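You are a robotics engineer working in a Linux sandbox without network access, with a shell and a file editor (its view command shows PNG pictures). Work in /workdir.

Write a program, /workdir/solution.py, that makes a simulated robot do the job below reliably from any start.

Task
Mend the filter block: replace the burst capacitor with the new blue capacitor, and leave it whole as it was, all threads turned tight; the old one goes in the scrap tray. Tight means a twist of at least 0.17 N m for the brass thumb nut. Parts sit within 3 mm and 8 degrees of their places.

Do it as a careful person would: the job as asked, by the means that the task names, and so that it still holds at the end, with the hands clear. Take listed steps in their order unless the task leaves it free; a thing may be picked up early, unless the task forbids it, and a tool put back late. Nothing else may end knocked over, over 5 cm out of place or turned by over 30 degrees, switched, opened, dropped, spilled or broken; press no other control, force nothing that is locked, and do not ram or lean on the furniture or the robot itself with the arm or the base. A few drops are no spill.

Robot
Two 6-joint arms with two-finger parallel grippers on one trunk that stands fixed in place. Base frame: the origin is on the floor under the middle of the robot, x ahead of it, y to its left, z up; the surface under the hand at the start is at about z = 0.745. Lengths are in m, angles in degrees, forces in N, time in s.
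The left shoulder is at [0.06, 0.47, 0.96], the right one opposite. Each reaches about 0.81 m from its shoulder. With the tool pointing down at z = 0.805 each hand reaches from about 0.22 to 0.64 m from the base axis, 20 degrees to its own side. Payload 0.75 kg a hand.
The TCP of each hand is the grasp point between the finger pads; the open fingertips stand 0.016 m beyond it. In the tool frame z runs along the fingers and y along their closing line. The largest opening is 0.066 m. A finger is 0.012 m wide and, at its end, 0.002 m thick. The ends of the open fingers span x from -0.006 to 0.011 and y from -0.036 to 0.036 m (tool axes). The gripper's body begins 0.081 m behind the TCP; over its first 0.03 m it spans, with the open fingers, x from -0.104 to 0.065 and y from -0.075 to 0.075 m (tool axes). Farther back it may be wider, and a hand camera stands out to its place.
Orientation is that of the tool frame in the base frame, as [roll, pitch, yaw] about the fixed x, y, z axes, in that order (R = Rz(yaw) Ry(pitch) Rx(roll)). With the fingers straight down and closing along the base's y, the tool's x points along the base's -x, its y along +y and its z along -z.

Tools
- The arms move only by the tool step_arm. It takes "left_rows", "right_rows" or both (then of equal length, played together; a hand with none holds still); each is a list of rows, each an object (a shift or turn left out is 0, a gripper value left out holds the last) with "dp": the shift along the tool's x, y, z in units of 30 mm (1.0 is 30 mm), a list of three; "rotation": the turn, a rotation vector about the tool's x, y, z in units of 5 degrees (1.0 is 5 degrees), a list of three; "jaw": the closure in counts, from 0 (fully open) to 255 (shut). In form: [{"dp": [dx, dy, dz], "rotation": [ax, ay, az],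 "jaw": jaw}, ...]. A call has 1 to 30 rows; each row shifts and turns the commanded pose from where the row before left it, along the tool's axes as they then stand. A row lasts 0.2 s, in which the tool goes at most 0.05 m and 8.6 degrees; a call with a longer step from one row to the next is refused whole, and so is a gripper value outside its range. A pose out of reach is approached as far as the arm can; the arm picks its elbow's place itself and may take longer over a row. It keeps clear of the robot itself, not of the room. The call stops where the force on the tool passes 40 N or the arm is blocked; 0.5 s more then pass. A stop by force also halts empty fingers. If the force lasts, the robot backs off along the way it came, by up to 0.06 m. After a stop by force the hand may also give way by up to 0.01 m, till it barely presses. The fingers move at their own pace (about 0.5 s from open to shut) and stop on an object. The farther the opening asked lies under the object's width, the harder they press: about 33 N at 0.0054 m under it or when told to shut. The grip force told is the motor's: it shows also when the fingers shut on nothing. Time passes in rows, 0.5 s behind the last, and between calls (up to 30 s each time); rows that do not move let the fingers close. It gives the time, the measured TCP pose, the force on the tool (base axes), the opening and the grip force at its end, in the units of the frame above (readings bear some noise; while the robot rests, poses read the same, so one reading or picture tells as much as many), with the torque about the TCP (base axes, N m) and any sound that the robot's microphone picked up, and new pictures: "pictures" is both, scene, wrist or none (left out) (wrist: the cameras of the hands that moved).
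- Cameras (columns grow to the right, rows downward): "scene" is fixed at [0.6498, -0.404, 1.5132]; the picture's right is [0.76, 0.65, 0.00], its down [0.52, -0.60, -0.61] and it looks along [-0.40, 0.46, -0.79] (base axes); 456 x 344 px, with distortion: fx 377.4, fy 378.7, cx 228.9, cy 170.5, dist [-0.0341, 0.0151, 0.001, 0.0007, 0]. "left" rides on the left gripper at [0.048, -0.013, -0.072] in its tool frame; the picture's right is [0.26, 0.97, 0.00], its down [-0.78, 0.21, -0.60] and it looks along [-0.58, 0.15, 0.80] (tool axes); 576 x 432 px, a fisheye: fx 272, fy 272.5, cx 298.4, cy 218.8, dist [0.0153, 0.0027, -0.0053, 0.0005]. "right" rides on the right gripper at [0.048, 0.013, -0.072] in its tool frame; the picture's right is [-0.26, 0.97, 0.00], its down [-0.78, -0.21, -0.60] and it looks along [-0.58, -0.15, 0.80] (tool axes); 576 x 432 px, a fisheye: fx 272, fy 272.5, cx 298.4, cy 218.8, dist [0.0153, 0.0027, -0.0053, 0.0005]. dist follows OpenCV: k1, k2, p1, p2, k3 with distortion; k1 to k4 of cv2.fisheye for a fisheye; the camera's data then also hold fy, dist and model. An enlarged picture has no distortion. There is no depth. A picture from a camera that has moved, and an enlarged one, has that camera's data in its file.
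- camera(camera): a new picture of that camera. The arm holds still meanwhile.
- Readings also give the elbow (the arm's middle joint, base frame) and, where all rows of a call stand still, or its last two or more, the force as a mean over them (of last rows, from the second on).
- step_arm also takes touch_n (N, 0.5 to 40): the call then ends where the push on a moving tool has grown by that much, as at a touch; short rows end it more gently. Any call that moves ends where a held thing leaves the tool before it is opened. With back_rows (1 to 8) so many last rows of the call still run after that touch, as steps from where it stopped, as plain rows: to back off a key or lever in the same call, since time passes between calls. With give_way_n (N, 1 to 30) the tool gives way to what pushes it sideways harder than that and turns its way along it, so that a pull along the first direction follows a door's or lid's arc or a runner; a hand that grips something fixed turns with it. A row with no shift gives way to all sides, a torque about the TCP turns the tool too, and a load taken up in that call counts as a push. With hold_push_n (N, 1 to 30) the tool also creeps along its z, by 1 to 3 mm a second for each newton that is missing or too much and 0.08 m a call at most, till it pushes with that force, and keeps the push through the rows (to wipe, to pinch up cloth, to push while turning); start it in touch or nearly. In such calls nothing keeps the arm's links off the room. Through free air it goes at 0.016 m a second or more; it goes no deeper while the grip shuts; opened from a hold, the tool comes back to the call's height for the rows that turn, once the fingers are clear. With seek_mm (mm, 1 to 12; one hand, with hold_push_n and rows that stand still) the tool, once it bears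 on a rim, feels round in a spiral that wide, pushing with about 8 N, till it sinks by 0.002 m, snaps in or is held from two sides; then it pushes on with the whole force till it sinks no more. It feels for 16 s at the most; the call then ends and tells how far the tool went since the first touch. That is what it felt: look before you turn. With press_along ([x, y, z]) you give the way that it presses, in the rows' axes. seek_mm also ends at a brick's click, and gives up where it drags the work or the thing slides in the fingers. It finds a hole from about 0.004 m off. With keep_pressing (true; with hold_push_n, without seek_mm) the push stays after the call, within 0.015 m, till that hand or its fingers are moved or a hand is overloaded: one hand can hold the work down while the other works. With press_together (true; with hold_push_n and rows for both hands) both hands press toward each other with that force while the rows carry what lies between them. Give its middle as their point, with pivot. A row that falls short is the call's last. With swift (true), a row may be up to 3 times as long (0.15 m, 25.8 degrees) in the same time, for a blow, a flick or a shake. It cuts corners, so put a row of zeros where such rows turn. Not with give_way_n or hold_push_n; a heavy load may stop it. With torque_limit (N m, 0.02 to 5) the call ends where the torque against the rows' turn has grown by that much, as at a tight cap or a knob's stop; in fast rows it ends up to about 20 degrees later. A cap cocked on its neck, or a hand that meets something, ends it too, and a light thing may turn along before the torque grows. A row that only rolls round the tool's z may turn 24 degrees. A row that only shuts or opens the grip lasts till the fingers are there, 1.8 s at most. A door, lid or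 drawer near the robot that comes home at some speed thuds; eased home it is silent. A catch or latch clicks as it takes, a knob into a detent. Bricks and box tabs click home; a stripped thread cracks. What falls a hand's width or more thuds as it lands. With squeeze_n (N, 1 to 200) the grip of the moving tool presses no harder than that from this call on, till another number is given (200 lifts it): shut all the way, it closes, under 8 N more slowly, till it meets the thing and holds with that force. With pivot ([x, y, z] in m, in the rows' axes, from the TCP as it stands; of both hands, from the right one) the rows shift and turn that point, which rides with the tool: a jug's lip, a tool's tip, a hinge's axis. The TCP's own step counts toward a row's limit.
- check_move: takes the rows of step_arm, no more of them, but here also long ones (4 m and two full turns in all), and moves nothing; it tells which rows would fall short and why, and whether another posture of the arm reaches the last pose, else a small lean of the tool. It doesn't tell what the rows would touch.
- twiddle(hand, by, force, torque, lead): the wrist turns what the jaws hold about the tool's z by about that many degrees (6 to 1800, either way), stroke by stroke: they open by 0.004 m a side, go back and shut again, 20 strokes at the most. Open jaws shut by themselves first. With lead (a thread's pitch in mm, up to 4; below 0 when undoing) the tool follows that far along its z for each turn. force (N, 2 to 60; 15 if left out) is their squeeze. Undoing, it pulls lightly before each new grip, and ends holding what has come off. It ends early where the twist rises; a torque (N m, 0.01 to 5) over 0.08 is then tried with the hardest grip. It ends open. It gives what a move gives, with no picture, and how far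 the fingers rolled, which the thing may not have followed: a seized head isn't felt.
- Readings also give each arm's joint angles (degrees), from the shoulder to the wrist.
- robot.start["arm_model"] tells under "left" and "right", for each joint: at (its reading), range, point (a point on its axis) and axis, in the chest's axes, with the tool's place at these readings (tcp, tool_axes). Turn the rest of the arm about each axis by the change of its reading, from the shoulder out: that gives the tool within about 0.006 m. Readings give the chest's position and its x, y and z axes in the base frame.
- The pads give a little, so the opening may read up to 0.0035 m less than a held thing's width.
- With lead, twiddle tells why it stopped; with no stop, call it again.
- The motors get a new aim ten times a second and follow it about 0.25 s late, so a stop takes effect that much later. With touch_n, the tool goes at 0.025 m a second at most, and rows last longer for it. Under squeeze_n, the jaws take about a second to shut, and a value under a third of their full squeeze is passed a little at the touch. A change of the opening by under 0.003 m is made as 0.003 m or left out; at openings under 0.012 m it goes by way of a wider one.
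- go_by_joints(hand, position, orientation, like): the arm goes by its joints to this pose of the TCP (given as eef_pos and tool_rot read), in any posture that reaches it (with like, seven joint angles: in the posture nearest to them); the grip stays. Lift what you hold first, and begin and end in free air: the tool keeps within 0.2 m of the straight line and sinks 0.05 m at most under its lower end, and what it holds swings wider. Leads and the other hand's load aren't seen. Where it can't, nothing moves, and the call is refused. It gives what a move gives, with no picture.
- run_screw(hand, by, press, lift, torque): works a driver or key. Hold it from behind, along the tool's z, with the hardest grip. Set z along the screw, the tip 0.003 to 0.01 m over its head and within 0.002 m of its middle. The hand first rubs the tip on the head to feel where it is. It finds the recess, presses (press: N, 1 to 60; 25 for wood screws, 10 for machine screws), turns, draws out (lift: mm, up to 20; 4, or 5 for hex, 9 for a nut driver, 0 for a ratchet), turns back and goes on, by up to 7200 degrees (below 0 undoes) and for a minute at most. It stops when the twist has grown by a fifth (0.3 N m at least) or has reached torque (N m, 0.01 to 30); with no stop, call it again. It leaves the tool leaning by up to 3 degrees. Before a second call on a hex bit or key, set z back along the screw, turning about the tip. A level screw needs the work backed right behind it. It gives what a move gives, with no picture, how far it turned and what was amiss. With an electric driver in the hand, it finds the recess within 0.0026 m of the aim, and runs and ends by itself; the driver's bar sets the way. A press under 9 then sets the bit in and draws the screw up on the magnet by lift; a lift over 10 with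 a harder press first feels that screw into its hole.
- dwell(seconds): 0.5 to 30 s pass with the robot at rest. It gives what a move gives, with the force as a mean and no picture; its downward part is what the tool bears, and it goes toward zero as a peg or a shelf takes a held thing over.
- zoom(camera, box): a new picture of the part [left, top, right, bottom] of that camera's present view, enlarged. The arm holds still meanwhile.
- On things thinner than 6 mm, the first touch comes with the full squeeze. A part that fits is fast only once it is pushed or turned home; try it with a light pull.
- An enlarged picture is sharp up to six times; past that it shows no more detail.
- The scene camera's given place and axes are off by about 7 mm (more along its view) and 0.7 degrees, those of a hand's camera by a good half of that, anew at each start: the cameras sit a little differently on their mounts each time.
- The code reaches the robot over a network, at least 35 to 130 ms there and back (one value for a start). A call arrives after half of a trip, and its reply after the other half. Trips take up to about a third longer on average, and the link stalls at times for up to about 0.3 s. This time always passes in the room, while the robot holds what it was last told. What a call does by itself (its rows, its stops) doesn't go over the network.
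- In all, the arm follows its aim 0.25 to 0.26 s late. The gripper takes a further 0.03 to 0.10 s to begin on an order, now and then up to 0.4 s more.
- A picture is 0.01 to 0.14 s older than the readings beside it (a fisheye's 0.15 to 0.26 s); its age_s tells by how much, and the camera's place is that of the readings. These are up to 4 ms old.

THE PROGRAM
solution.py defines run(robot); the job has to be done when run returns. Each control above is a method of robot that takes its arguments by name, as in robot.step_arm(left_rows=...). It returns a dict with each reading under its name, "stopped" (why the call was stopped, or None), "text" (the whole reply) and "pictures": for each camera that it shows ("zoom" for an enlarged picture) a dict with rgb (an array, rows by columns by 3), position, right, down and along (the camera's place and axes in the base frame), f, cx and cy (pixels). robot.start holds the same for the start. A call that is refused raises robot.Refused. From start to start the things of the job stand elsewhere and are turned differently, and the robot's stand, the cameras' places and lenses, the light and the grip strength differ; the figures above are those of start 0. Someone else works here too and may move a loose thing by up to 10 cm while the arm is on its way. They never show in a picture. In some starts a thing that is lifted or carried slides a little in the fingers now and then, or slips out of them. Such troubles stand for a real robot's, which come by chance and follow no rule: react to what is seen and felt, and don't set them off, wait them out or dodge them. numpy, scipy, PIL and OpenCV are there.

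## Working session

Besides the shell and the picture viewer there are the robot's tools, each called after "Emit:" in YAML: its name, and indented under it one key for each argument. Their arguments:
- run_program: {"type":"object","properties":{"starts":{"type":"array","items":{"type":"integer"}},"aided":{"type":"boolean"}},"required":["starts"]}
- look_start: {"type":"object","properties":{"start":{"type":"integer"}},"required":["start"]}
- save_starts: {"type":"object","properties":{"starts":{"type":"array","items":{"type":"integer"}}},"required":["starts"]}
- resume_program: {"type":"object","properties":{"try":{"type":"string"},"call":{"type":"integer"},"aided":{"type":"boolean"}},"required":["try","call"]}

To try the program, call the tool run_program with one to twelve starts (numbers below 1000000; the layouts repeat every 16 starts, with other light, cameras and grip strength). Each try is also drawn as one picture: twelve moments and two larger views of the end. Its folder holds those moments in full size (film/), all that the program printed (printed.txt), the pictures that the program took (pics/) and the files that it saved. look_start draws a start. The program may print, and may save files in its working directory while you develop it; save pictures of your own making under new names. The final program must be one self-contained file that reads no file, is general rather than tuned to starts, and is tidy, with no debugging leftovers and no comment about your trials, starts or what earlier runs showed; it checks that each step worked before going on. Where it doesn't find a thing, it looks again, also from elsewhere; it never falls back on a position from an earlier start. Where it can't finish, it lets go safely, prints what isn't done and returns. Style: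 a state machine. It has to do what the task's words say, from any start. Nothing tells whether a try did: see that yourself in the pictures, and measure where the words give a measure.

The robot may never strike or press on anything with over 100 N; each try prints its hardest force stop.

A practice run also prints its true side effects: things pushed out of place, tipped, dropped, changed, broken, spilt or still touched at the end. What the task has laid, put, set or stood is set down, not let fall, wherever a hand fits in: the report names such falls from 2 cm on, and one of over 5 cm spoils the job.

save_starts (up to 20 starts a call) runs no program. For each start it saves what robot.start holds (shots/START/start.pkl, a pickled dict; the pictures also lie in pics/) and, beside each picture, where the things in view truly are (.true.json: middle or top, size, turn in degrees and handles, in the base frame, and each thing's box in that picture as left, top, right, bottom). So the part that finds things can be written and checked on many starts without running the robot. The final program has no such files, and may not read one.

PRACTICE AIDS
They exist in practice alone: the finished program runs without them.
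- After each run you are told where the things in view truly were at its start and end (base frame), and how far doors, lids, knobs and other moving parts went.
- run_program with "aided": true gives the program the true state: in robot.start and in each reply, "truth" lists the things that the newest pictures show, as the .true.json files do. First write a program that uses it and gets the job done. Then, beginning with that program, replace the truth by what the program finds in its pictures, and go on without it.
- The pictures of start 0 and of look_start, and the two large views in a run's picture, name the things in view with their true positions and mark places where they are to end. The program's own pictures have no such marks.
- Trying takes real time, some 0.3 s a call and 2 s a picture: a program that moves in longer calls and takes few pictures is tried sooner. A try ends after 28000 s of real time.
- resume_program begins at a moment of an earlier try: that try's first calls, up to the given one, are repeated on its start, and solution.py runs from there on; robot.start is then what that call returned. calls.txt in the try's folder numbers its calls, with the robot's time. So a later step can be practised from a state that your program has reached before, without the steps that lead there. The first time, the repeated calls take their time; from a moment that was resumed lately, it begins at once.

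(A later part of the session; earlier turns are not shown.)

```bash
cd /workdir && cat src/20_pictures.py src/30_parts.py
```

```text
# ---------------------------------------------------------------- pictures and edge fitting

class Picture:
    """A picture with its lens and the camera pose that came with it."""

    def __init__(self, data, origin):
        self.rgb = np.asarray(data['rgb'], np.float32)
        self.focal = np.array([data['f'], data.get('fy', data['f'])])
        self.centre = np.array([data['cx'], data['cy']])
        self.fisheye = data.get('model') == 'fisheye'
        self.dist = data.get('dist')
        self.camera = inv(origin) @ from_axes([data['right'], data['down'], data['along']],
                                              1000 * np.array(data['position']))
        self.tool = self.read_tool = self.gap = self.spread = None
        self.maps = {}

    def project(self, points):
        """Pixels of points that are given in the camera's frame."""
        p = np.asarray(points, float)
        if self.fisheye:
            r = np.maximum(np.hypot(p[..., 0], p[..., 1]), 1e-9)
            t = np.arctan2(r, p[..., 2])
            flat = p[..., :2] * (t * np.polyval([*self.dist[::-1], 1], t * t) / r)[..., None]
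        else:
            flat = p[..., :2] / np.maximum(p[..., 2:], 1e-3)
            if self.dist is not None:
                r2 = (flat ** 2).sum(-1, keepdims=True).clip(0, 2)
                flat = flat * (1 + self.dist[0] * r2 + self.dist[1] * r2 ** 2)
        return flat * self.focal + self.centre

    def pixels(self, points):
        return self.project(apply(inv(self.camera), points))

    def map(self, name):
        """A colour measure over the whole picture."""
        if name not in self.maps:
            self.maps[name] = MEASURES[name](*self.rgb.transpose(2, 0, 1))
        return self.maps[name]

    def sample(self, name, pixels):
        return map_coordinates(self.map(name), [pixels[..., 1], pixels[..., 0]], order=1, cval=np.nan)

    def under_fingers(self, pixels):
        hidden = np.zeros(pixels.shape[:-1], bool)
        if self.tool is None:
            return hidden
        to_camera = inv(self.camera) @ self.tool
        if 'fingers' not in self.maps:
            mask = np.zeros(self.rgb.shape[:2], np.uint8)
            for side in (-1, 1):
                solid = (FINGER_SOLID + [0, self.gap / 2, 0]) * [1, side, 1]
                for near, far in zip(solid, solid[1:]):
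                    corners = self.project(apply(to_camera, np.vstack([near, far])))
                    cv2.fillConvexPoly(mask, cv2.convexHull(corners.clip(-9999, 9999).astype(np.int32)), 1)
            self.maps['fingers'] = cv2.dilate(mask, np.ones((7, 7), np.uint8)).astype(np.float32)
        return self.sample('fingers', pixels) > 0


MEASURES = {
    'warm': lambda r, g, b: (r - b) / (r + b + 30),
    'blue': lambda r, g, b: (b - r) / (r + b + 30),
    'yellow': lambda r, g, b: (np.minimum(r, g) - b) / (np.minimum(r, g) + b + 30),
    'red': lambda r, g, b: (r - np.maximum(g, b)) / (r + np.maximum(g, b) + 30),
    'dark': lambda r, g, b: -0.3 * np.log(r + g + b + 60),
}


class Edges:
    """Points along edges of a part.  Seen from the camera, the colour measure of each point is
    higher on the left of its direction than on the right."""

    def __init__(self, points, directions, measures):
        self.points, self.directions = np.asarray(points, float), np.asarray(directions, float)
        self.measures = np.broadcast_to(measures, len(self.points))

    def __add__(self, other):
        return Edges(np.vstack([self.points, other.points]), np.vstack([self.directions, other.directions]),
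                     np.concatenate([self.measures, other.measures]))

    def __getitem__(self, keep):
        return Edges(self.points[keep], self.directions[keep], self.measures[keep])

    def __neg__(self):
        return Edges(self.points, -self.directions, self.measures)

    def moved(self, m):
        return Edges(apply(m, self.points), self.directions @ m[:3, :3].T, self.measures)

    def unhidden(self, eye, solids):
        hidden = np.zeros(len(self.points), bool)
        for solid in solids:
            hidden |= solid.hides(self.points, eye)
        return self[~hidden]

    def outline(self, eye, depth=None):
        """What is seen of an upright body that has this anticlockwise rim: the far side of the rim
        and, if its depth is given, the near side of its foot."""
        near = ((eye - self.points) * np.cross(self.directions, UP)).sum(1) > 0
        return self[~near] if depth is None else self[~near] + self[near].moved(shift(z=-depth))


def segment(a, b, measure, step=2.0, margin=1.5):
    a, b = np.array(a, float), np.array(b, float)
    length = norm(b - a)
    along = np.linspace(margin, length - margin, max(2, int(length / step)))
    direction = (b - a) / length
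    return Edges(a + along[:, None] * direction, np.tile(direction, (len(along), 1)), measure)


def rectangle(x0, x1, y0, y1, z, measure, step=2.0, margin=2.0):
    corners = [(x0, y0, z), (x1, y0, z), (x1, y1, z), (x0, y1, z)]
    sides = [segment(corners[i], corners[(i + 1) % 4], measure, step, margin) for i in range(4)]
    return sides[0] + sides[1] + sides[2] + sides[3]


def circle(centre, radius, measure, count=48, first=0.0, sweep=2 * math.pi):
    a = first + (np.arange(count) + 0.5) * sweep / count
    radial = np.c_[np.cos(a), np.sin(a), 0 * a]
    return Edges(np.array(centre) + radius * radial, np.cross(UP, radial), measure)


def edge_pixels(picture, to_camera, edges):
    """Where the edges fall in the picture, and their unit normals toward the higher measure."""
    at = picture.project(apply(to_camera, edges.points))
    along = picture.project(apply(to_camera, edges.points + 0.1 * edges.directions)) - at
    along /= norm(along, axis=1)[:, None] + 1e-12
    return at, along[:, ::-1] * [1, -1]


def sample_edges(picture, edges, pixels):
    values = np.empty(pixels.shape[:-1], np.float32)
    for name in set(edges.measures):
        values[edges.measures == name] = picture.sample(name, pixels[edges.measures == name])
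    return values


def in_view(picture, to_camera, edges, past_fingers=True):
    local = apply(to_camera, edges.points)
    at = picture.project(local)
    size = np.array(picture.rgb.shape[1::-1])
    seen = (local[:, 2] > 0.42 * norm(local, axis=1)) & (at > 7).all(1) & (at < size - 8).all(1)
    if past_fingers:
        seen &= ~picture.under_fingers(at)
    return edges[seen]


def find_steps(picture, to_camera, edges, reach):
    """For each edge point the best step in its colour measure within reach (pixels) across it."""
    at, normal = edge_pixels(picture, to_camera, edges)
    offsets = np.arange(-reach - 3, reach + 3.01, 0.5)
    across = at[:, None] + offsets[None, :, None] * normal[:, None]
    along = (normal[:, ::-1] * [-1, 1])[:, None]
    profile = sum(sample_edges(picture, edges, across + k * along) for k in (-1.5, 0, 1.5)) / 3
    slope = np.nan_to_num(2 * gaussian_filter1d(profile, 1.8, axis=1, order=1))
    peak = np.zeros_like(slope)
    peak[:, 3:-3] = (slope[:, 3:-3] >= slope[:, 2:-4]) & (slope[:, 3:-3] > slope[:, 4:-2])
    score = peak * slope * np.exp(-0.5 * (offsets / reach) ** 2)
    i, rows = score.argmax(1).clip(1, len(offsets) - 2), np.arange(len(at))
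    a, b, c = slope[rows, i - 1], slope[rows, i], slope[rows, i + 1]
    offset = offsets[i] + 0.25 * ((a - c) / np.minimum(a - 2 * b + c, -1e-9)).clip(-1, 1)
    return at + offset[:, None] * normal, normal, score.max(1) > 0.008


class Fit:
    """The pose of a part that best explains a picture.

    model(eye) gives the edges that can be seen from eye, both in the part's frame.  slack tells how
    far the guess may be off along the part's axes and about them, through pivot.  share is the worst
    part of the edges that was found, over all directions of shift; spread is the uncertainty left."""

    def __init__(self, picture, model, guess, slack, pivot=(0, 0, 0), reaches=(16, 10, 6, 3, 3), past_fingers=True):
        start = inv(picture.camera) @ guess
        slack = np.maximum(np.array(slack, float), 1e-3)

        def placed(v):
            turn = rot(v[3:])
            return start @ pose(turn, v[:3] + pivot - turn @ pivot)

        six = np.zeros(6)
        self.pose, self.share, self.spread = guess, 0.0, slack
        for reach in reaches:
            to_camera = placed(six)
            edges = in_view(picture, to_camera, model(inv(to_camera)[:3, 3]), past_fingers)
            if len(edges.points) < 20:
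                return
            targets, normal, found = find_steps(picture, to_camera, edges, reach)

            def misses(v):
                return ((picture.project(apply(placed(v), edges.points)) - targets) * normal).sum(1)

            for scale in (reach / 2, reach / 3, reach / 5, reach / 5):
                miss = misses(six)
                slope = np.array([misses(six + d) - miss for d in 1e-3 * np.eye(6)]).T / 1e-3
                weight = found / (1 + (miss / scale) ** 2) ** 2 / (2 * scale) ** 2
                normal_matrix = slope.T @ (slope * weight[:, None]) + np.diag(slack ** -2)
                six = six - np.linalg.solve(normal_matrix, slope.T @ (weight * miss) + six / slack ** 2)
        self.edges, self.good = edges, found & (abs(misses(six)) < 1.2)
        self.pose = picture.camera @ placed(six)
        self.spread = np.sqrt(np.diag(inv(normal_matrix)))
        pull = slope[:, :2] / (norm(slope[:, :2], axis=1)[:, None] + 1e-9)
        shares = np.linalg.solve(pull.T @ pull + np.eye(2), pull[self.good].T @ pull[self.good])
        self.share = float(np.linalg.eigvals(shares).real.min())


def contrast(picture, edges, poses, width):
    """For each pose of a part, how well its edges part high from low colour measures."""
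    scores = []
    for m in poses:
        at, normal = edge_pixels(picture, inv(picture.camera) @ m, edges)
        sides = sample_edges(picture, edges, at[:, None] + normal[:, None] * np.array([[width], [-width]]))
        scores.append(np.nan_to_num(sides[:, 0] - sides[:, 1]).clip(-0.15, 0.15).mean())
    return np.array(scores)


def search(picture, model, guess, slack, span, enough=0.7, **options):
    """Like Fit, for a guess that may be off by up to span along the part's x and y."""
    best = Fit(picture, model, guess, slack, **options)
    if best.share >= enough:
        return best
    to_camera = inv(picture.camera) @ guess
    edges = in_view(picture, to_camera, model(inv(to_camera)[:3, 3]), options.get('past_fingers', True))
    if len(edges.points) < 20:
        return best
    step = span / 6
    grid = np.mgrid[-6:7, -6:7].reshape(2, -1).T * step
    depth = np.median(norm(apply(to_camera, edges.points), axis=1))
    scores = contrast(picture, edges, [guess @ shift(*g) for g in grid], max(3.0, step * picture.focal[0] / depth))
    for _ in range(4):
        top = grid[scores.argmax()]
        scores[norm(grid - top, axis=1) < 1.5 * step] = -1
        fit = Fit(picture, model, guess @ shift(*top), slack, **options)
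        if fit.share > best.share + 0.05:
            best = fit
        if best.share >= enough:
            break
    return best


def colours(picture, measure, points):
    """A colour measure at points of the room; nan where they are not in view."""
    local = apply(inv(picture.camera), points)
    at = picture.project(local)
    values = picture.sample(measure, at)
    values[(local[..., 2] < 0.42 * norm(local, axis=-1)) | picture.under_fingers(at)] = np.nan
    return values


def level_grid(x0, x1, y0, y1, z, cell):
    x, y = np.mgrid[x0:x1 + cell / 2:cell, y0:y1 + cell / 2:cell]
    return np.dstack([x, y, np.full(x.shape, z, float)])


def likely_poses(picture, patches, area, height, yaws, count=5):
    """Level poses in an area at which the patches (measure, x0, x1, y0, y1) of a part stand out
    from what lies around them, with their scores, best first."""
    cell = 2.0
    grid = level_grid(*area, height, cell)
    half = cell * math.ceil(max(math.hypot(max(-x0, x1), max(-y0, y1)) + 14 for _, x0, x1, y0, y1 in patches) / cell)
    near = level_grid(-half, half, -half, half, 0, cell)
    scores = np.zeros((len(yaws), *grid.shape[:2]), np.float32)
    for measure, x0, x1, y0, y1 in patches:
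        plan = colours(picture, measure, grid)
        if np.isnan(plan).all():
            return []
        plan = np.nan_to_num(plan - np.nanmedian(plan))
        for k, yaw in enumerate(yaws):
            out = Solid((x0, y0, -99), (x1, y1, 99), frame=spin(yaw)).clearance(near)
            inside, around = out <= 0, (out > 4) & (out < 12)
            kernel = inside / inside.sum() - 1.5 * around / around.sum()
            scores[k] += cv2.filter2D(plan, -1, kernel.astype(np.float32), borderType=cv2.BORDER_CONSTANT)
    found = []
    for _ in range(count):
        k, i, j = np.unravel_index(scores.argmax(), scores.shape)
        found.append((scores[k, i, j], shift(*grid[i, j]) @ spin(yaws[k])))
        scores[:, max(i - 9, 0):i + 10, max(j - 9, 0):j + 10] = -9
    return found


# ---------------------------------------------------------------- the hand and the block

OPEN = 66.0
TIP = 16.0                      # the fingertips stand so far beyond the TCP
# Cross-sections of a finger from its tip up, with y counted from its inner face.
FINGER_SOLID = np.array([[(x0, 0, z), (x1, 0, z), (x1, y, z), (x0, y, z)] for x0, x1, y, z in (
    (-1.5, 9.5, 1.5, 16), (-4.5, 13.5, 9, -4), (-7, 19, 18, -25), (-9, 24, 34, -33), (-12, 24, 45, -55))], float)
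FINGER_POINTS = np.array([(1 - u) * a + u * b for a, b in zip(FINGER_SOLID, FINGER_SOLID[1:]) for u in (0, 0.33, 0.67)])
FINGER_POINTS = np.vstack([*FINGER_POINTS, *(FINGER_POINTS + np.roll(FINGER_POINTS, 1, axis=1)) / 2])
BODY_POINTS = np.vstack([*level_grid(-104, 64, -72, 72, -81, 24), *level_grid(36, 68, -32, 32, -62, 16)])

TABLE_Z, BOARD_Z, PLATE_Z, DECK_Z = -73.0, -61.0, -37.5, -35.6
BLOCK_HEIGHT = 745.0 - TABLE_Z  # over the floor
BOARD = (-97.0, 123.0, -310.0, 310.0)
STUD_Y, STUD_TOP = 64.0, 12.0
SLOTS, SLOT_Z = (-38.0, 0.0, 38.0), -21.0
PITCH, THREAD = 1.0, 5.5        # a nut leaves its thread so high over the cover

GROUND = Solid((-999, -999, -200), (999, 999, BOARD_Z - 2))
CHOKE = Solid((57, -30, -40), (90, 30, 6))
STUDS = [Solid((-3, y - 3, DECK_Z), (3, y + 3, STUD_TOP), 3) for y in (-STUD_Y, STUD_Y)]
FIXTURES = [Solid((-40, -100, BOARD_Z), (96, 100, PLATE_Z), 2), CHOKE, *STUDS,
            Solid((-52, 58, BOARD_Z), (108, 112, -54)), Solid((-52, -112, BOARD_Z), (108, -58, -54)),   # cleats
            Solid((24, 140, BOARD_Z), (66, 180, -38))]                                                  # wooden rest

LABEL = rectangle(-13.13, 13.13, -35.2, 35.2, 0.3, 'warm')
DECK = rectangle(-33.85, 33.85, -81.7, 81.7, -35.4, 'warm', 3, 3)
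PLATE = rectangle(-40, 96, -100.05, 100.05, -40.2, 'blue', 3, 4)


def hand_points(gap):
    finger = FINGER_POINTS + [0, gap / 2, 0]
    return np.vstack([finger, finger * [1, -1, 1], BODY_POINTS])


def finger_edges(gap):
    """The outlines of both fingertips, in the tool's frame."""
    sides = []
    for y, flare in ((-gap / 2, -8.7), (gap / 2, 8.7)):
        sides.append(segment((-4.3, y, -4), (-1, y, TIP), 'dark', 1, 1) + segment((-1, y, TIP), (9, y, TIP), 'dark', 1, 1)
                     + segment((9.5, y, TIP), (13.6, y + flare, -4), 'dark', 1, 4))
    return sides[0] + -sides[1]


def block_edges(eye, covered, solids):
    edges = DECK.outline(eye, 1.8) + PLATE.outline(eye)
    return (edges + LABEL if covered else edges).unhidden(eye, [CHOKE, *solids])


def find_block(picture):
    """The closed block, wherever it is in the picture, or None."""
    area = (0, 800, -500, 500)
    for _, guess in likely_poses(picture, Cover.patches, area, 0, range(-90, 90, 10), 3):
        for turn in (0, 180):
            label = Fit(picture, lambda eye: LABEL, guess @ spin(turn), (10, 10, 20, 1, 1, 10), reaches=(8, 5, 3))
            if label.share > 0.4:
                fit = search(picture, lambda eye: block_edges(eye, True, Cover.solids), label.pose, (10, 10, 10, 4, 4, 4), 6)
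                if fit.share > 0.55:
                    return fit.pose
    return None


# ---------------------------------------------------------------- the loose parts

class Part:
    """A loose part: how it looks, how it is held, and where it is.

    rest: the height of its origin over what it lies on; patches: coloured areas at the height
    patch_z; pinch: the point between the pads, in the part's frame and in the tool's; width and
    opening: the gap when it is held and before; lift: how far it has to go straight up or down."""

    def __init__(self, name, home=None):
        self.name, self.home = name, home
        self.pose = home
        self.seated = home is not None
        self.arm = self.held = None         # the arm that holds it, and its pose in that arm's tool

    @property
    def place(self):
        return self.pose if self.arm is None else self.arm.pose @ self.held

    def lay(self, at):
        """Note that it lies loose at this pose."""
        self.pose, self.arm, self.seated = at, None, False

    def alike(self, at):
        """The poses that cannot be told from this one."""
        return [at]

    def grips(self):
        """The tool poses, in the part's frame, in which it can be held."""
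        in_part, in_tool = self.pinch
        return [shift(*in_part) @ spin(yaw) @ spin(angle, Y) @ downward((0, 0, 0)) @ shift(*-np.array(in_tool))
                for yaw in self.grip_yaws for angle in (0, -6, 6, -12, 12, -18, 18)]


class Nut(Part):
    rest, patch_z, yaws = 0.0, 8.0, (0,)
    patches = [('yellow', -10, 10, -10, 10)]
    solids = [Solid((-12.5, -12.5, 0), (12.5, 12.5, 11), 4)]
    pinch, grip_yaws = ((0, 0, 5.5), (0, 0, 12.5)), (0,)
    width, opening, lift = 23.0, 38.0, 18.0
    RIM = circle((0, 0, 10.7), 12.6, 'yellow')
    HOLE = circle((0, 0, 11), 3.2, 'dark', 16)

    def __init__(self, name, home):
        super().__init__(name, home)
        self.turns = 0.0                    # by which it is undone

    @property
    def height(self):
        return min(max(self.turns * PITCH, 0.0), THREAD)

    def edges(self, eye):
        return self.RIM.outline(eye, 10.4) + self.HOLE

    def alike(self, at):
        return [levelled(at) @ spin(yaw - heading(at)) for yaw in range(0, 360, 30)]


class Cover(Part):
    rest, patch_z, yaws = 36.0, 0.0, range(-90, 90, 10)
    patches = [('yellow', -12, 12, -34, 34)]
    solids = [Solid((-29, -76, -36), (29, 76, 0), 2)]
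    pinch, grip_yaws = ((0, 0, -9), (2, 0, 9)), (-90, 90)
    width, opening, lift = 57.5, OPEN, 30.0

    def lay(self, at):
        super().lay(at @ spin(180 * (abs(wrap(heading(at) - heading(self.place))) > 90)))

    def edges(self, eye):
        return LABEL + circle((0, -STUD_Y, 0), 3.5, 'dark', 12) + circle((0, STUD_Y, 0), 3.5, 'dark', 12)


class Capacitor(Part):
    """Its x axis points to the red end."""
    rest, patch_z, yaws = 11.0, 3.0, range(0, 360, 15)
    solids = [Solid((-25, -11, -11), (25, 11, 11), 11)]
    pinch, grip_yaws = ((0, 0, 0), (2, 0, 11)), (0, 180)
    width, opening, lift = 21.0, 31.0, 25.0

    def __init__(self, name, colour, home=None):
        super().__init__(name, home)
        self.colour = colour

    @property
    def patches(self):
        return [(self.colour, -19, 13, -9, 9), ('red', 15, 21, -9, 9)]

    def edges(self, eye):
        middle = math.atan2(eye[2], eye[1])
        half = math.acos(min(11 / math.hypot(eye[1], eye[2]), 0.9))

        def arc(x, radius, measure, first, sweep):
            ring = circle((0, 0, x), radius, measure, 12, first + 0.25, sweep - 0.5)
            return ring.moved(pose([[0, 0, 1], [1, 0, 0], [0, 1, 0]]))

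        edges = arc(15.1, 11, 'red', middle - half, 2 * half)
        for sign in (-1, 1):
            y, z = 11 * math.cos(middle + sign * half), 11 * math.sin(middle + sign * half)
            side = segment((-19, y, z), (13, y, z), self.colour, 1.5) + segment((15, y, z), (20, y, z), 'red', 1.5, 1)
            edges = edges + (side if sign > 0 else -side)
        edges = edges + arc(-20.4, 10.6, self.colour, middle - half, 2 * half)
        if eye[0] > 21:
            return edges + arc(20.4, 10.6, 'red', middle + half, 2 * math.pi - 2 * half)
        return edges + -arc(20.4, 10.6, 'red', middle - half, 2 * half)

    def alike(self, at):
        return [at @ spin(angle, X) for angle in (0, -4, 4, -8, 8, -12, 12, -16, 16, -20, 20)]


class Tray(Part):
    """Its origin lies in the middle of its floor."""
    rest, patch_z, yaws = 4.0, 10.0, range(-90, 90, 10)
    patches = [('red', -44, 44, -54, 54)]
    solids = [Solid((-50, -60, -4), (-45, 60, 21)), Solid((45, -60, -4), (50, 60, 21)),
              Solid((-50, -60, -4), (50, -55, 21)), Solid((-50, 55, -4), (50, 60, 21))]
    RIM = rectangle(-50, 50, -60, 60, 21, 'red', 3, 8)

    def edges(self, eye):
        return self.RIM.outline(eye, 25)
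```

```bash
cd /workdir && cat src/40_arm.py src/50_bench.py
```

```text
# ---------------------------------------------------------------- the arms

FRICTION = np.array([0.28, 0.65, 0.22, 0.05, 0.05, 0.22])   # how far each joint trails its aim
EASY_SPAN, MAX_SPAN = 588.0, 597.0                          # from the shoulder to the wrist
MAX_ROLL = 160.0                                            # of the last joint


class Link:
    """The robot, with its newest readings."""

    def __init__(self, robot):
        self.robot, self.start, self.readings = robot, robot.start, robot.start
        self.origin = shift(z=BLOCK_HEIGHT)

    def call(self, name, **arguments):
        try:
            reply = getattr(self.robot, name)(**arguments)
        except self.robot.Refused as refusal:
            raise Trouble(f'{name} was refused: {refusal}') from None
        if 'left_eef_pos' in reply:
            self.readings = reply
        return reply


class Arm:
    """One arm.  Its poses are true ones: the readings, put right by what the camera last saw."""

    def __init__(self, link, name):
        self.link, self.name = link, name
        self.side = 1 if name == 'left' else -1
        model = link.start['arm_model'][name]
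        chest = inv(link.origin) @ shift(*1000 * np.array(link.start['chest position']))
        self.used = [0, 1, 3, 4, 5, 6]
        self.zero = np.array(model['at'])[self.used]
        self.axes = np.array(model['axis'])[self.used] @ chest[:3, :3].T
        self.axes /= norm(self.axes, axis=1)[:, None]
        self.points = apply(chest, 1000 * np.array(model['point'])[self.used])
        self.tool_at_zero = chest @ from_axes(model['tool_axes'], 1000 * np.array(model['tcp']))
        self.wrist = apply(inv(self.tool_at_zero), self.points[4])
        self.roll_sense = np.sign(self.axes[5] @ self.tool_at_zero[:3, 2])
        self.lens = Picture(link.start['pictures'][name], link.origin)
        self.told_mount = inv(self.read_pose(link.start)) @ self.lens.camera
        self.mount = self.told_mount
        self.home = inv(link.origin) @ downward((290, self.side * 390, BLOCK_HEIGHT + 150))
        self.calibrated = self.oriented = False
        self.error = np.zeros(6)
        self.lead = np.zeros(6)

    # readings

    def reading(self, key):
        return np.array(self.link.readings[f'{self.name}_{key}'])

    def read_pose(self, readings):
        turn = Rotation.from_euler('xyz', readings[f'{self.name}_tool_rot'], degrees=True).as_matrix()
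        return inv(self.link.origin) @ pose(turn, 1000 * np.array(readings[f'{self.name}_eef_pos']))

    @property
    def pose(self):
        return displaced(self.read_pose(self.link.readings), self.error)

    @property
    def joints(self):
        return self.reading('joint angles')[self.used]

    @property
    def gap(self):
        return 1000 * float(self.reading('finger_gap'))

    @property
    def twist(self):
        """The torque that resists a clockwise turn of the tool, with the wrist's own friction."""
        along = (self.link.origin @ self.read_pose(self.link.readings))[:3, 2]
        return -float(self.reading('wrist_torque') @ along)

    # kinematics

    def forward(self, joints):
        """The tool's pose at these joint angles, and how it changes with each of them."""
        m, axes, points = np.eye(4), [], []
        for axis, point, angle in zip(self.axes, self.points, joints - self.zero):
            axes.append(m[:3, :3] @ axis)
            points.append(apply(m, point))
            turn = rot(axis * angle)
            m = m @ pose(turn, point - turn @ point)
        m = m @ self.tool_at_zero
        return m, np.c_[np.radians(np.cross(axes, m[:3, 3] - np.array(points))), axes].T

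    def inverse(self, target, joints):
        for _ in range(25):
            now, slope = self.forward(joints)
            miss = difference(target, now)
            if norm(miss) < 0.01:
                return joints
            step = np.linalg.solve(slope, miss)
            joints = joints + step / max(1.0, abs(step).max() / 15)
        raise Trouble(f'the {self.name} hand cannot reach its goal')

    def span(self, target):
        return norm(apply(displaced(target, -self.error), self.wrist) - self.points[1])

    def roll_joint(self, target):
        """About the angle of the last joint at a pose with the fingers down."""
        outward = apply(target, self.wrist) - self.points[1]
        bearing = math.degrees(math.atan2(outward[1], outward[0]))
        return self.roll_sense * wrap(bearing - heading(target) + 180)

    def eased(self, target, span=EASY_SPAN):
        """The pose, leant toward the shoulder as far as the arm needs to reach it."""
        axis = np.cross(UP, self.points[1] - target[:3, 3])
        for angle in np.arange(0, 45, 0.5):
            leant = pose(rot(angle * axis / norm(axis)) @ target[:3, :3], target[:3, 3])
            if self.span(leant) <= span:
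                return leant
        raise Trouble(f'the {self.name} hand cannot reach its goal')

    # moves

    def play(self, path, jaw=None, rest=0, **options):
        """Go through these joint angles, a row each, with each aim led by the joint's friction."""
        start = before = self.joints
        lead, rows = self.lead, []
        aim = self.forward(before + lead)[0]
        for joints in path:
            lead = np.where(abs(joints - before) > 0.03, np.sign(joints - before) * FRICTION, lead)
            before, new_aim = joints, self.forward(joints + lead)[0]
            step = inv(aim) @ new_aim
            rows.append({'dp': list(step[:3, 3] / 30), 'rotation': list(rotvec(step) / 5)})
            aim = new_aim
        rows += [{'dp': [0, 0, 0]} for _ in range(rest)]
        if jaw is not None:
            rows[0]['jaw'] = int(round(255 * (1 - jaw / OPEN)))
        for first in range(0, len(rows), 30):
            reply = self.link.call('step_arm', **{f'{self.name}_rows': rows[first:first + 30]}, **options)
            if reply['stopped']:
                self.lead = np.zeros(6)
                return reply['stopped']
        self.lead = (before + lead - self.joints).clip(-FRICTION, FRICTION) if len(path) else self.lead
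        return None

    def path(self, target, step):
        """Joint angles along the straight way to a pose."""
        joints = self.joints
        start, way = self.forward(joints)[0], difference(target, self.pose)
        roll = self.roll_sense * (self.roll_joint(target) - joints[5])
        roll = wrap(way[5] + roll) - roll
        tilt = rotvec(rot(way[3:]) @ rot(-roll * UP))
        count = math.ceil(max(norm(way[:3]) / step, (abs(roll) + norm(tilt)) / 7.0, 1e-6))
        path = []
        for part in np.arange(1, count + 1) / count:
            turn = rot(part * tilt) @ rot(part * roll * UP) @ start[:3, :3]
            joints = self.inverse(pose(turn, start[:3, 3] + part * way[:3]), joints)
            path.append(joints)
        return path

    def move(self, target, step=30.0, **options):
        """Go straight to a pose; gives the reason if the move was stopped."""
        return self.play(self.path(target, step), **options)

    def go(self, target, step=30.0, **options):
        """Go straight to a pose through free air."""
        stopped = self.move(target, step, **options)
        if stopped:
            raise Trouble(f'the {self.name} hand was stopped: {stopped}')

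    def settle(self, target, within=0.6, tries=5):
        """Creep up on a pose, sparing the joints that have much friction to take up."""
        for _ in range(tries):
            miss = difference(target, self.pose)
            if norm(miss[:2]) < within and abs(miss[2]) < 1.5 * within and norm(miss[3:]) < 1.0:
                return
            joints = self.joints
            slope = self.forward(joints)[1]
            weights = np.array([1, 1, 0.7, 1, 1, 1.5])
            best = None
            for held in ((), (1,), (0,), (0, 1), (1, 2), (0, 1, 2)):
                free = [j for j in range(6) if j not in held]
                step = np.zeros(6)
                step[free] = np.linalg.lstsq(slope[:, free] * weights[:, None], miss * weights, rcond=None)[0]
                take_up = abs(np.sign(step) * FRICTION - self.lead) * (abs(step) > 0.03) * norm(slope[:3], axis=0)
                cost = norm((slope @ step - miss) * weights) ** 2 + norm(0.12 * take_up) ** 2
                if best is None or cost < best[0]:
                    best = cost, step
            if abs(best[1]).max() > 3:
                self.go(target, 10, rest=1)
            else:
                self.play([joints + best[1]], rest=1)

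    def rise(self, height, step=10.0, **options):
        return self.move(self.eased(shift(z=height) @ self.pose, MAX_SPAN), step, **options)

    def roll(self, angle, rise=0.0, step=23.5, **options):
        """Turn the tool about its own axis, clockwise from behind, while it moves up by rise."""
        count = max(1, math.ceil(abs(angle) / step))
        rows = [{'dp': [0, 0, -rise / 30 / count], 'rotation': [0, 0, angle / count / 5]} for _ in range(count)]
        return self.link.call('step_arm', **{f'{self.name}_rows': rows}, **options)['stopped']

    def roll_left(self, sense):
        """The roll that takes the last joint to the end of its travel, clockwise for sense 1."""
        return sense * MAX_ROLL - self.roll_sense * self.joints[5]

    def grip(self, gap, force=None):
        options = {} if force is None else {'squeeze_n': force}
        self.link.call('step_arm', **{f'{self.name}_rows': [{'jaw': int(round(255 * (1 - gap / OPEN)))}]}, **options)
        return self.gap

    # pictures

    def picture(self, around=None):
        """A picture from the hand's camera, enlarged to these points if they are given."""
        if around is None:
            data = self.link.call('camera', camera=self.name)['pictures'][self.name]
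        else:
            at = self.lens.project(apply(inv(self.pose @ self.mount), around))
            size = np.array(self.lens.rgb.shape[1::-1])
            half = np.clip(np.ptp(at, axis=0).max() / 2 + 10, 48, 170)
            middle = ((at.min(0) + at.max(0)) / 2).clip(half, size - half)
            box = [int(v) for v in (*(middle - half), *(middle + half))]
            data = self.link.call('zoom', camera=self.name, box=box)['pictures']['zoom']
        picture = Picture(data, self.link.origin)
        picture.read_tool = picture.camera @ inv(self.told_mount)
        picture.gap = self.gap
        self.place_camera(picture)
        return picture

    def place_camera(self, picture):
        picture.tool = displaced(picture.read_tool, self.error)
        picture.camera = picture.tool @ self.mount

    def calibrate(self):
        """Find from the open fingertips how the camera sits on the hand."""
        edges = finger_edges(self.gap)
        picture = self.picture(apply(self.pose, edges.points))
        to_camera = inv(picture.tool) @ picture.camera
        frame = pose(to_camera[:3, :3], (4, 0, TIP))
        local = edges.moved(inv(frame))
        fit = search(picture, lambda eye: local, picture.tool @ frame, (6, 6, 6, 0.5, 0.5, 0.5), 9, 0.75,
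                     past_fingers=False)
        if fit.share > 0.6:
            self.mount, self.calibrated = frame @ inv(fit.pose) @ picture.camera, True

    def correct(self, picture, block):
        """Put the readings right, given where the block was seen."""
        self.error, self.oriented = difference(inv(block) @ picture.tool, picture.read_tool), True
        self.place_camera(picture)


# ---------------------------------------------------------------- finding and handling parts

SAFE_Z = 52.0                   # the TCP travels at this height, or higher with the cover
AREA = (-150, 190, -350, 350)   # where loose parts are looked for
VIEWS = [downward((x, y, 130)) for x in (-30, 70) for y in (0, -115, 115, -230, 230)]


class Bench:
    """What is known of the things on the board, and the ways of handling them."""

    def __init__(self, robot):
        self.link = Link(robot)
        self.arms = [Arm(self.link, 'left'), Arm(self.link, 'right')]
        self.nuts = [Nut('left nut', shift(y=STUD_Y)), Nut('right nut', shift(y=-STUD_Y))]
        self.cover = Cover('cover', SAME)
        self.fitted = [Capacitor('capacitor', 'blue', shift(0, y, SLOT_Z)) for y in SLOTS]
        self.new = Capacitor('new capacitor', 'blue')
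        self.tray = Tray('scrap tray')
        self.parts = [*self.nuts, self.cover, *self.fitted, self.new, self.tray]

    def solids(self, but=None):
        return [solid.moved(part.place) for part in self.parts if part is not but and part.pose is not None
                for solid in part.solids]

    def load(self, arm):
        return next((part for part in self.parts if part.arm is arm), None)

    # seeing

    def look(self, arm):
        """Take a picture and, if the block is in it, put the arm's readings right by it."""
        picture, solids = arm.picture(), self.solids() + STUDS
        slack = (4, 4, 3, 1.5, 1.5, 1.5) if arm.oriented else (15, 15, 10, 4, 4, 4)
        fit = search(picture, lambda eye: block_edges(eye, self.cover.seated, solids), SAME, slack, 2.5 * slack[0],
                     pivot=picture.tool[:3, 3])
        picture.spread = fit.spread[:3].max() if fit.share > 0.55 else math.inf
        if picture.spread < 4:
            arm.correct(picture, fit.pose)
        return picture

    def recognise(self, part, picture):
        """Note where a part that lies about is, if it is in the picture."""
        slack = (6, 6, 4, 1, 1, 10)
        best = None if part.pose is None else search(picture, part.edges, part.pose, slack, 6)
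        for surface in (BOARD_Z, PLATE_Z, 0.0):
            if best is not None and best.share > 0.65:
                break
            height = surface + part.rest + part.patch_z
            for score, guess in likely_poses(picture, part.patches, AREA, height, part.yaws):
                taken = any(type(other) is type(part) and other is not part and other.pose is not None
                            and distance(other.place, guess) < 20 for other in self.parts)
                if score > 0.12 and not taken:
                    fit = Fit(picture, part.edges, guess @ shift(z=-part.patch_z), slack)
                    best = fit if best is None or fit.share > best.share + 0.05 else best
        if best is None or best.share < 0.5:
            return False
        part.lay(best.pose)
        return True

    def find(self, part):
        """Look for a part from one place after another, the likeliest first."""
        near = SAME if part.pose is None else part.pose
        for view in sorted(VIEWS, key=lambda view: distance(view @ shift(-10), near)):
            arm = min(self.arms, key=lambda arm: arm.span(view))
            if self.load(arm) is None and arm.span(view) < EASY_SPAN + 80:
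                self.travel(arm, arm.eased(view), OPEN)
                if self.recognise(part, self.look(arm)):
                    return
        raise Trouble(f'the {part.name} is nowhere to be seen')

    def regard(self, part):
        """See how a part sits in the fingers."""
        arm, held = part.arm, part.held
        self.check_grip(part)
        edges = part.edges(apply(inv(held), arm.mount[:3, 3]))
        picture = arm.picture(apply(part.place, edges.points[norm(edges.points, axis=1) < 45] * 1.2))
        fit = search(picture, lambda eye: part.edges(apply(inv(held), eye)).moved(held), picture.tool,
                     (4, 0.7, 3, 1, 5, 1), 6, 0.55, pivot=part.pinch[1], reaches=(30, 18, 10, 5, 4))
        if fit.share > 0.35:
            part.held = inv(picture.tool) @ fit.pose @ held
        return fit.share > 0.35

    # choosing

    def strain(self, arm, tool, part, gap, solids):
        """How awkward a tool pose is; infinite if it cannot be had."""
        span, roll = max(arm.span(tool), arm.span(shift(z=part.lift) @ tool)), abs(arm.roll_joint(tool))
        if span > MAX_SPAN or roll > MAX_ROLL:
            return math.inf
        points = apply(tool, hand_points(gap))
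        room = min(solid.clearance(points).min() for solid in solids)
        return lean(tool) / 4 + max(0.0, span - 580) / 4 + roll / 100 + max(0.0, 4 - room) ** 2

    def best_goal(self, arm, part, held, goals):
        """The least strain with which a part, held so, gets to one of the goals, and that goal."""
        solids, best = [GROUND, *FIXTURES, *self.solids(part)], (math.inf, None)
        for goal in sorted(goals, key=lambda goal: lean(goal @ inv(held))):
            tool = goal @ inv(held)
            if lean(tool) / 4 >= best[0]:
                break
            best = min(best, (self.strain(arm, tool, part, part.opening, solids), goal), key=lambda pair: pair[0])
        return best

    def plan(self, part, goals):
        """The arm and the tool pose with which to take a part to one of the goals, with its pose in
        the tool; None if no arm can."""
        solids, grips = [GROUND, *FIXTURES, *self.solids(part)], part.grips()
        options = [(self.strain(arm, at @ grip, part, part.opening, solids), arm, at, k)
                   for arm in self.arms for at in part.alike(part.pose) for k, grip in enumerate(grips)]
        least, best, onward = 60.0, None, {}
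        for strain, arm, at, k in sorted(options, key=lambda option: option[0]):
            if strain >= least:
                break
            if (arm, k) not in onward:
                onward[arm, k] = self.best_goal(arm, part, inv(grips[k]), goals)[0]
            if strain + onward[arm, k] < least:
                least, best = strain + onward[arm, k], (arm, at @ grips[k], inv(grips[k]))
        return best

    def free_spots(self, part, arms, kept=()):
        """Goals at the best free place on the board that these arms can reach."""
        solids, body = [*FIXTURES, *self.solids(part), *kept], part.solids[0]
        foot = np.vstack([*level_grid(-1, 1, -1, 1, 0, 0.25)]) * body.high + body.low[2] * UP + 4 * UP
        places = np.vstack([*level_grid(*BOARD, BOARD_Z + part.rest, 6)])
        costs = norm(places[:, :2] - part.place[:2, 3], axis=1) / 40
        for arm in arms:
            spans = norm(places + (0, 0, 215) - arm.points[1] - arm.error[:3], axis=1)
            costs = costs + np.maximum(spans - 575, 0) / 3
        options = []
        for yaw in (0, 90, -90):
            points = places[:, None] + apply(spin(yaw), foot)
            room = np.min([solid.clearance(points).min(1) for solid in solids], axis=0)
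            margin = np.minimum(points[..., :2] - BOARD[::2], BOARD[1::2] - points[..., :2]).min((1, 2))
            total = costs + (np.maximum(35 - room, 0) / 10) ** 2 + (np.maximum(12 - margin, 0) / 5) ** 2 + abs(yaw) / 90
            total[(room < 8) | (margin < 3)] = math.inf
            options.append((total.min(), shift(*places[total.argmin()]) @ spin(yaw)))
        cost, spot = min(options, key=lambda option: option[0])
        return part.alike(spot) if cost < 40 else []

    # moving

    def travel(self, arm, target, jaw=None):
        """Take a hand to a pose, over everything on the board and with the other hand out of the way."""
        for other in self.arms:
            if other is not arm and distance(other.pose, other.home) > 40:
                self.cross(other, other.home)
        self.cross(arm, target, jaw)

    def cross(self, arm, target, jaw=None):
        load = self.load(arm)
        height, step = SAFE_Z + 12 * (load is self.cover), 30.0 if load is None else 18.0
        way = difference(target, arm.pose)
        if norm(way[:2]) > 12 or norm(way[3:]) > 15:
            for end in (arm.pose, target):
                if end[2, 3] < height - 5:
                    arm.go(arm.eased(shift(z=height - end[2, 3]) @ end), step)
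        arm.go(target, step, jaw=jaw, rest=2)
        if load is not None:
            self.check_grip(load)

    def check_grip(self, part):
        if part.arm.gap < part.width - 6:
            part.lay(levelled(shift(z=BOARD_Z + part.rest - part.place[2, 3]) @ part.place))
            raise Trouble(f'the {part.name} is not in the fingers')

    def pick(self, part, goals):
        """Take hold of a part and lift it, so that it can go to one of the goals; False if no arm can."""
        for _ in range(5):
            plan = self.plan(part, goals)
            if plan is None:
                return False
            arm, tool, held = plan
            if self.close_in(arm, part, inv(part.pose) @ tool):
                break
        else:
            raise Trouble(f'the {part.name} does not stay in sight')
        tool = self.aim
        arm.settle(tool @ shift(z=-20), 0.7, 3)
        if arm.move(tool, 4, touch_n=12):
            raise Trouble(f'the fingers met something beside the {part.name}')
        arm.settle(tool, 0.9, 2)
        off = (inv(arm.pose) @ tool)[:3, 3]
        if not part.width - 3 < arm.grip(0, 200) < part.width + 4:
            raise Trouble(f'the fingers did not close on the {part.name}')
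        part.arm, part.held = arm, shift(off[0], 0, off[2]) @ held
        self.lift(part)
        return True

    def close_in(self, arm, part, grip):
        """Bring the open fingers just over a part; False if it is not quite where it was thought."""
        expected = part.pose
        for height in (48, 20):
            self.travel(arm, arm.eased(part.pose @ grip @ shift(z=-height), MAX_SPAN), part.opening)
            picture = self.look(arm)
            if not part.seated and not self.recognise(part, picture):
                self.find(part)
                return False
            miss = difference(part.pose, expected)
            if norm(miss[:3]) > 9 or norm(miss[3:]) > 10:
                return False
        self.aim = part.pose @ grip
        return True

    def lift(self, part):
        arm, start = part.arm, part.arm.pose[2, 3]
        for extra, step in ((0, 2.0), (8, 4.0)):
            stopped = arm.rise(start + part.lift + extra - arm.pose[2, 3], step)
            if stopped:
                break
        part.seated = False
        self.check_grip(part)
        if stopped:
            raise Trouble(f'the {part.name} does not come away: {stopped}')

    def hold(self, part, goals):
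        """Get a part into a hand that can take it to one of the goals; gives the best of them."""
        for _ in range(3):
            if part.arm is not None or self.pick(part, goals):
                goal = self.best_goal(part.arm, part, part.held, goals)[1]
                if goal is not None:
                    return goal
            spots = self.free_spots(part, self.arms)
            if part.arm is None and not self.pick(part, spots):
                break
            self.set_down(part, self.best_goal(part.arm, part, part.held, spots)[1])
        raise Trouble(f'neither hand can take the {part.name} where it has to go')

    def release(self, part, at):
        arm = part.arm
        arm.grip(part.opening)
        part.lay(at)
        arm.go(arm.eased(arm.pose @ shift(z=-24), MAX_SPAN), 6)

    def set_down(self, part, goal):
        if goal is None:
            raise Trouble(f'there is no place for the {part.name}')
        arm = part.arm
        self.travel(arm, arm.eased(shift(z=30) @ goal @ inv(part.held), MAX_SPAN))
        self.look(arm)
        self.regard(part)
        tool = goal @ inv(part.held)
        arm.go(shift(z=12) @ tool, 6)
        stopped = arm.move(shift(z=-14) @ tool, 2, touch_n=4)
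        self.check_grip(part)
        if not stopped or arm.pose[2, 3] - tool[2, 3] > 8:
            raise Trouble(f'the {part.name} did not come to rest where it should')
        self.release(part, levelled(part.place))

    def line_up(self, part, goal, height):
        """Bring a held part to this height over its goal."""
        arm, above = part.arm, shift(z=height) @ goal
        self.travel(arm, arm.eased(shift(z=10) @ above @ inv(part.held), MAX_SPAN))
        for _ in range(4):
            sure = self.look(arm).spread < 1.0
            if not self.regard(part):
                raise Trouble(f'the {part.name} cannot be made out in the fingers')
            miss = difference(above, part.place)
            if sure and norm(miss[:2]) < 0.5 and abs(miss[2]) < 2 and norm(miss[3:]) < 1.5:
                return
            arm.settle(above @ inv(part.held), 0.35)
```

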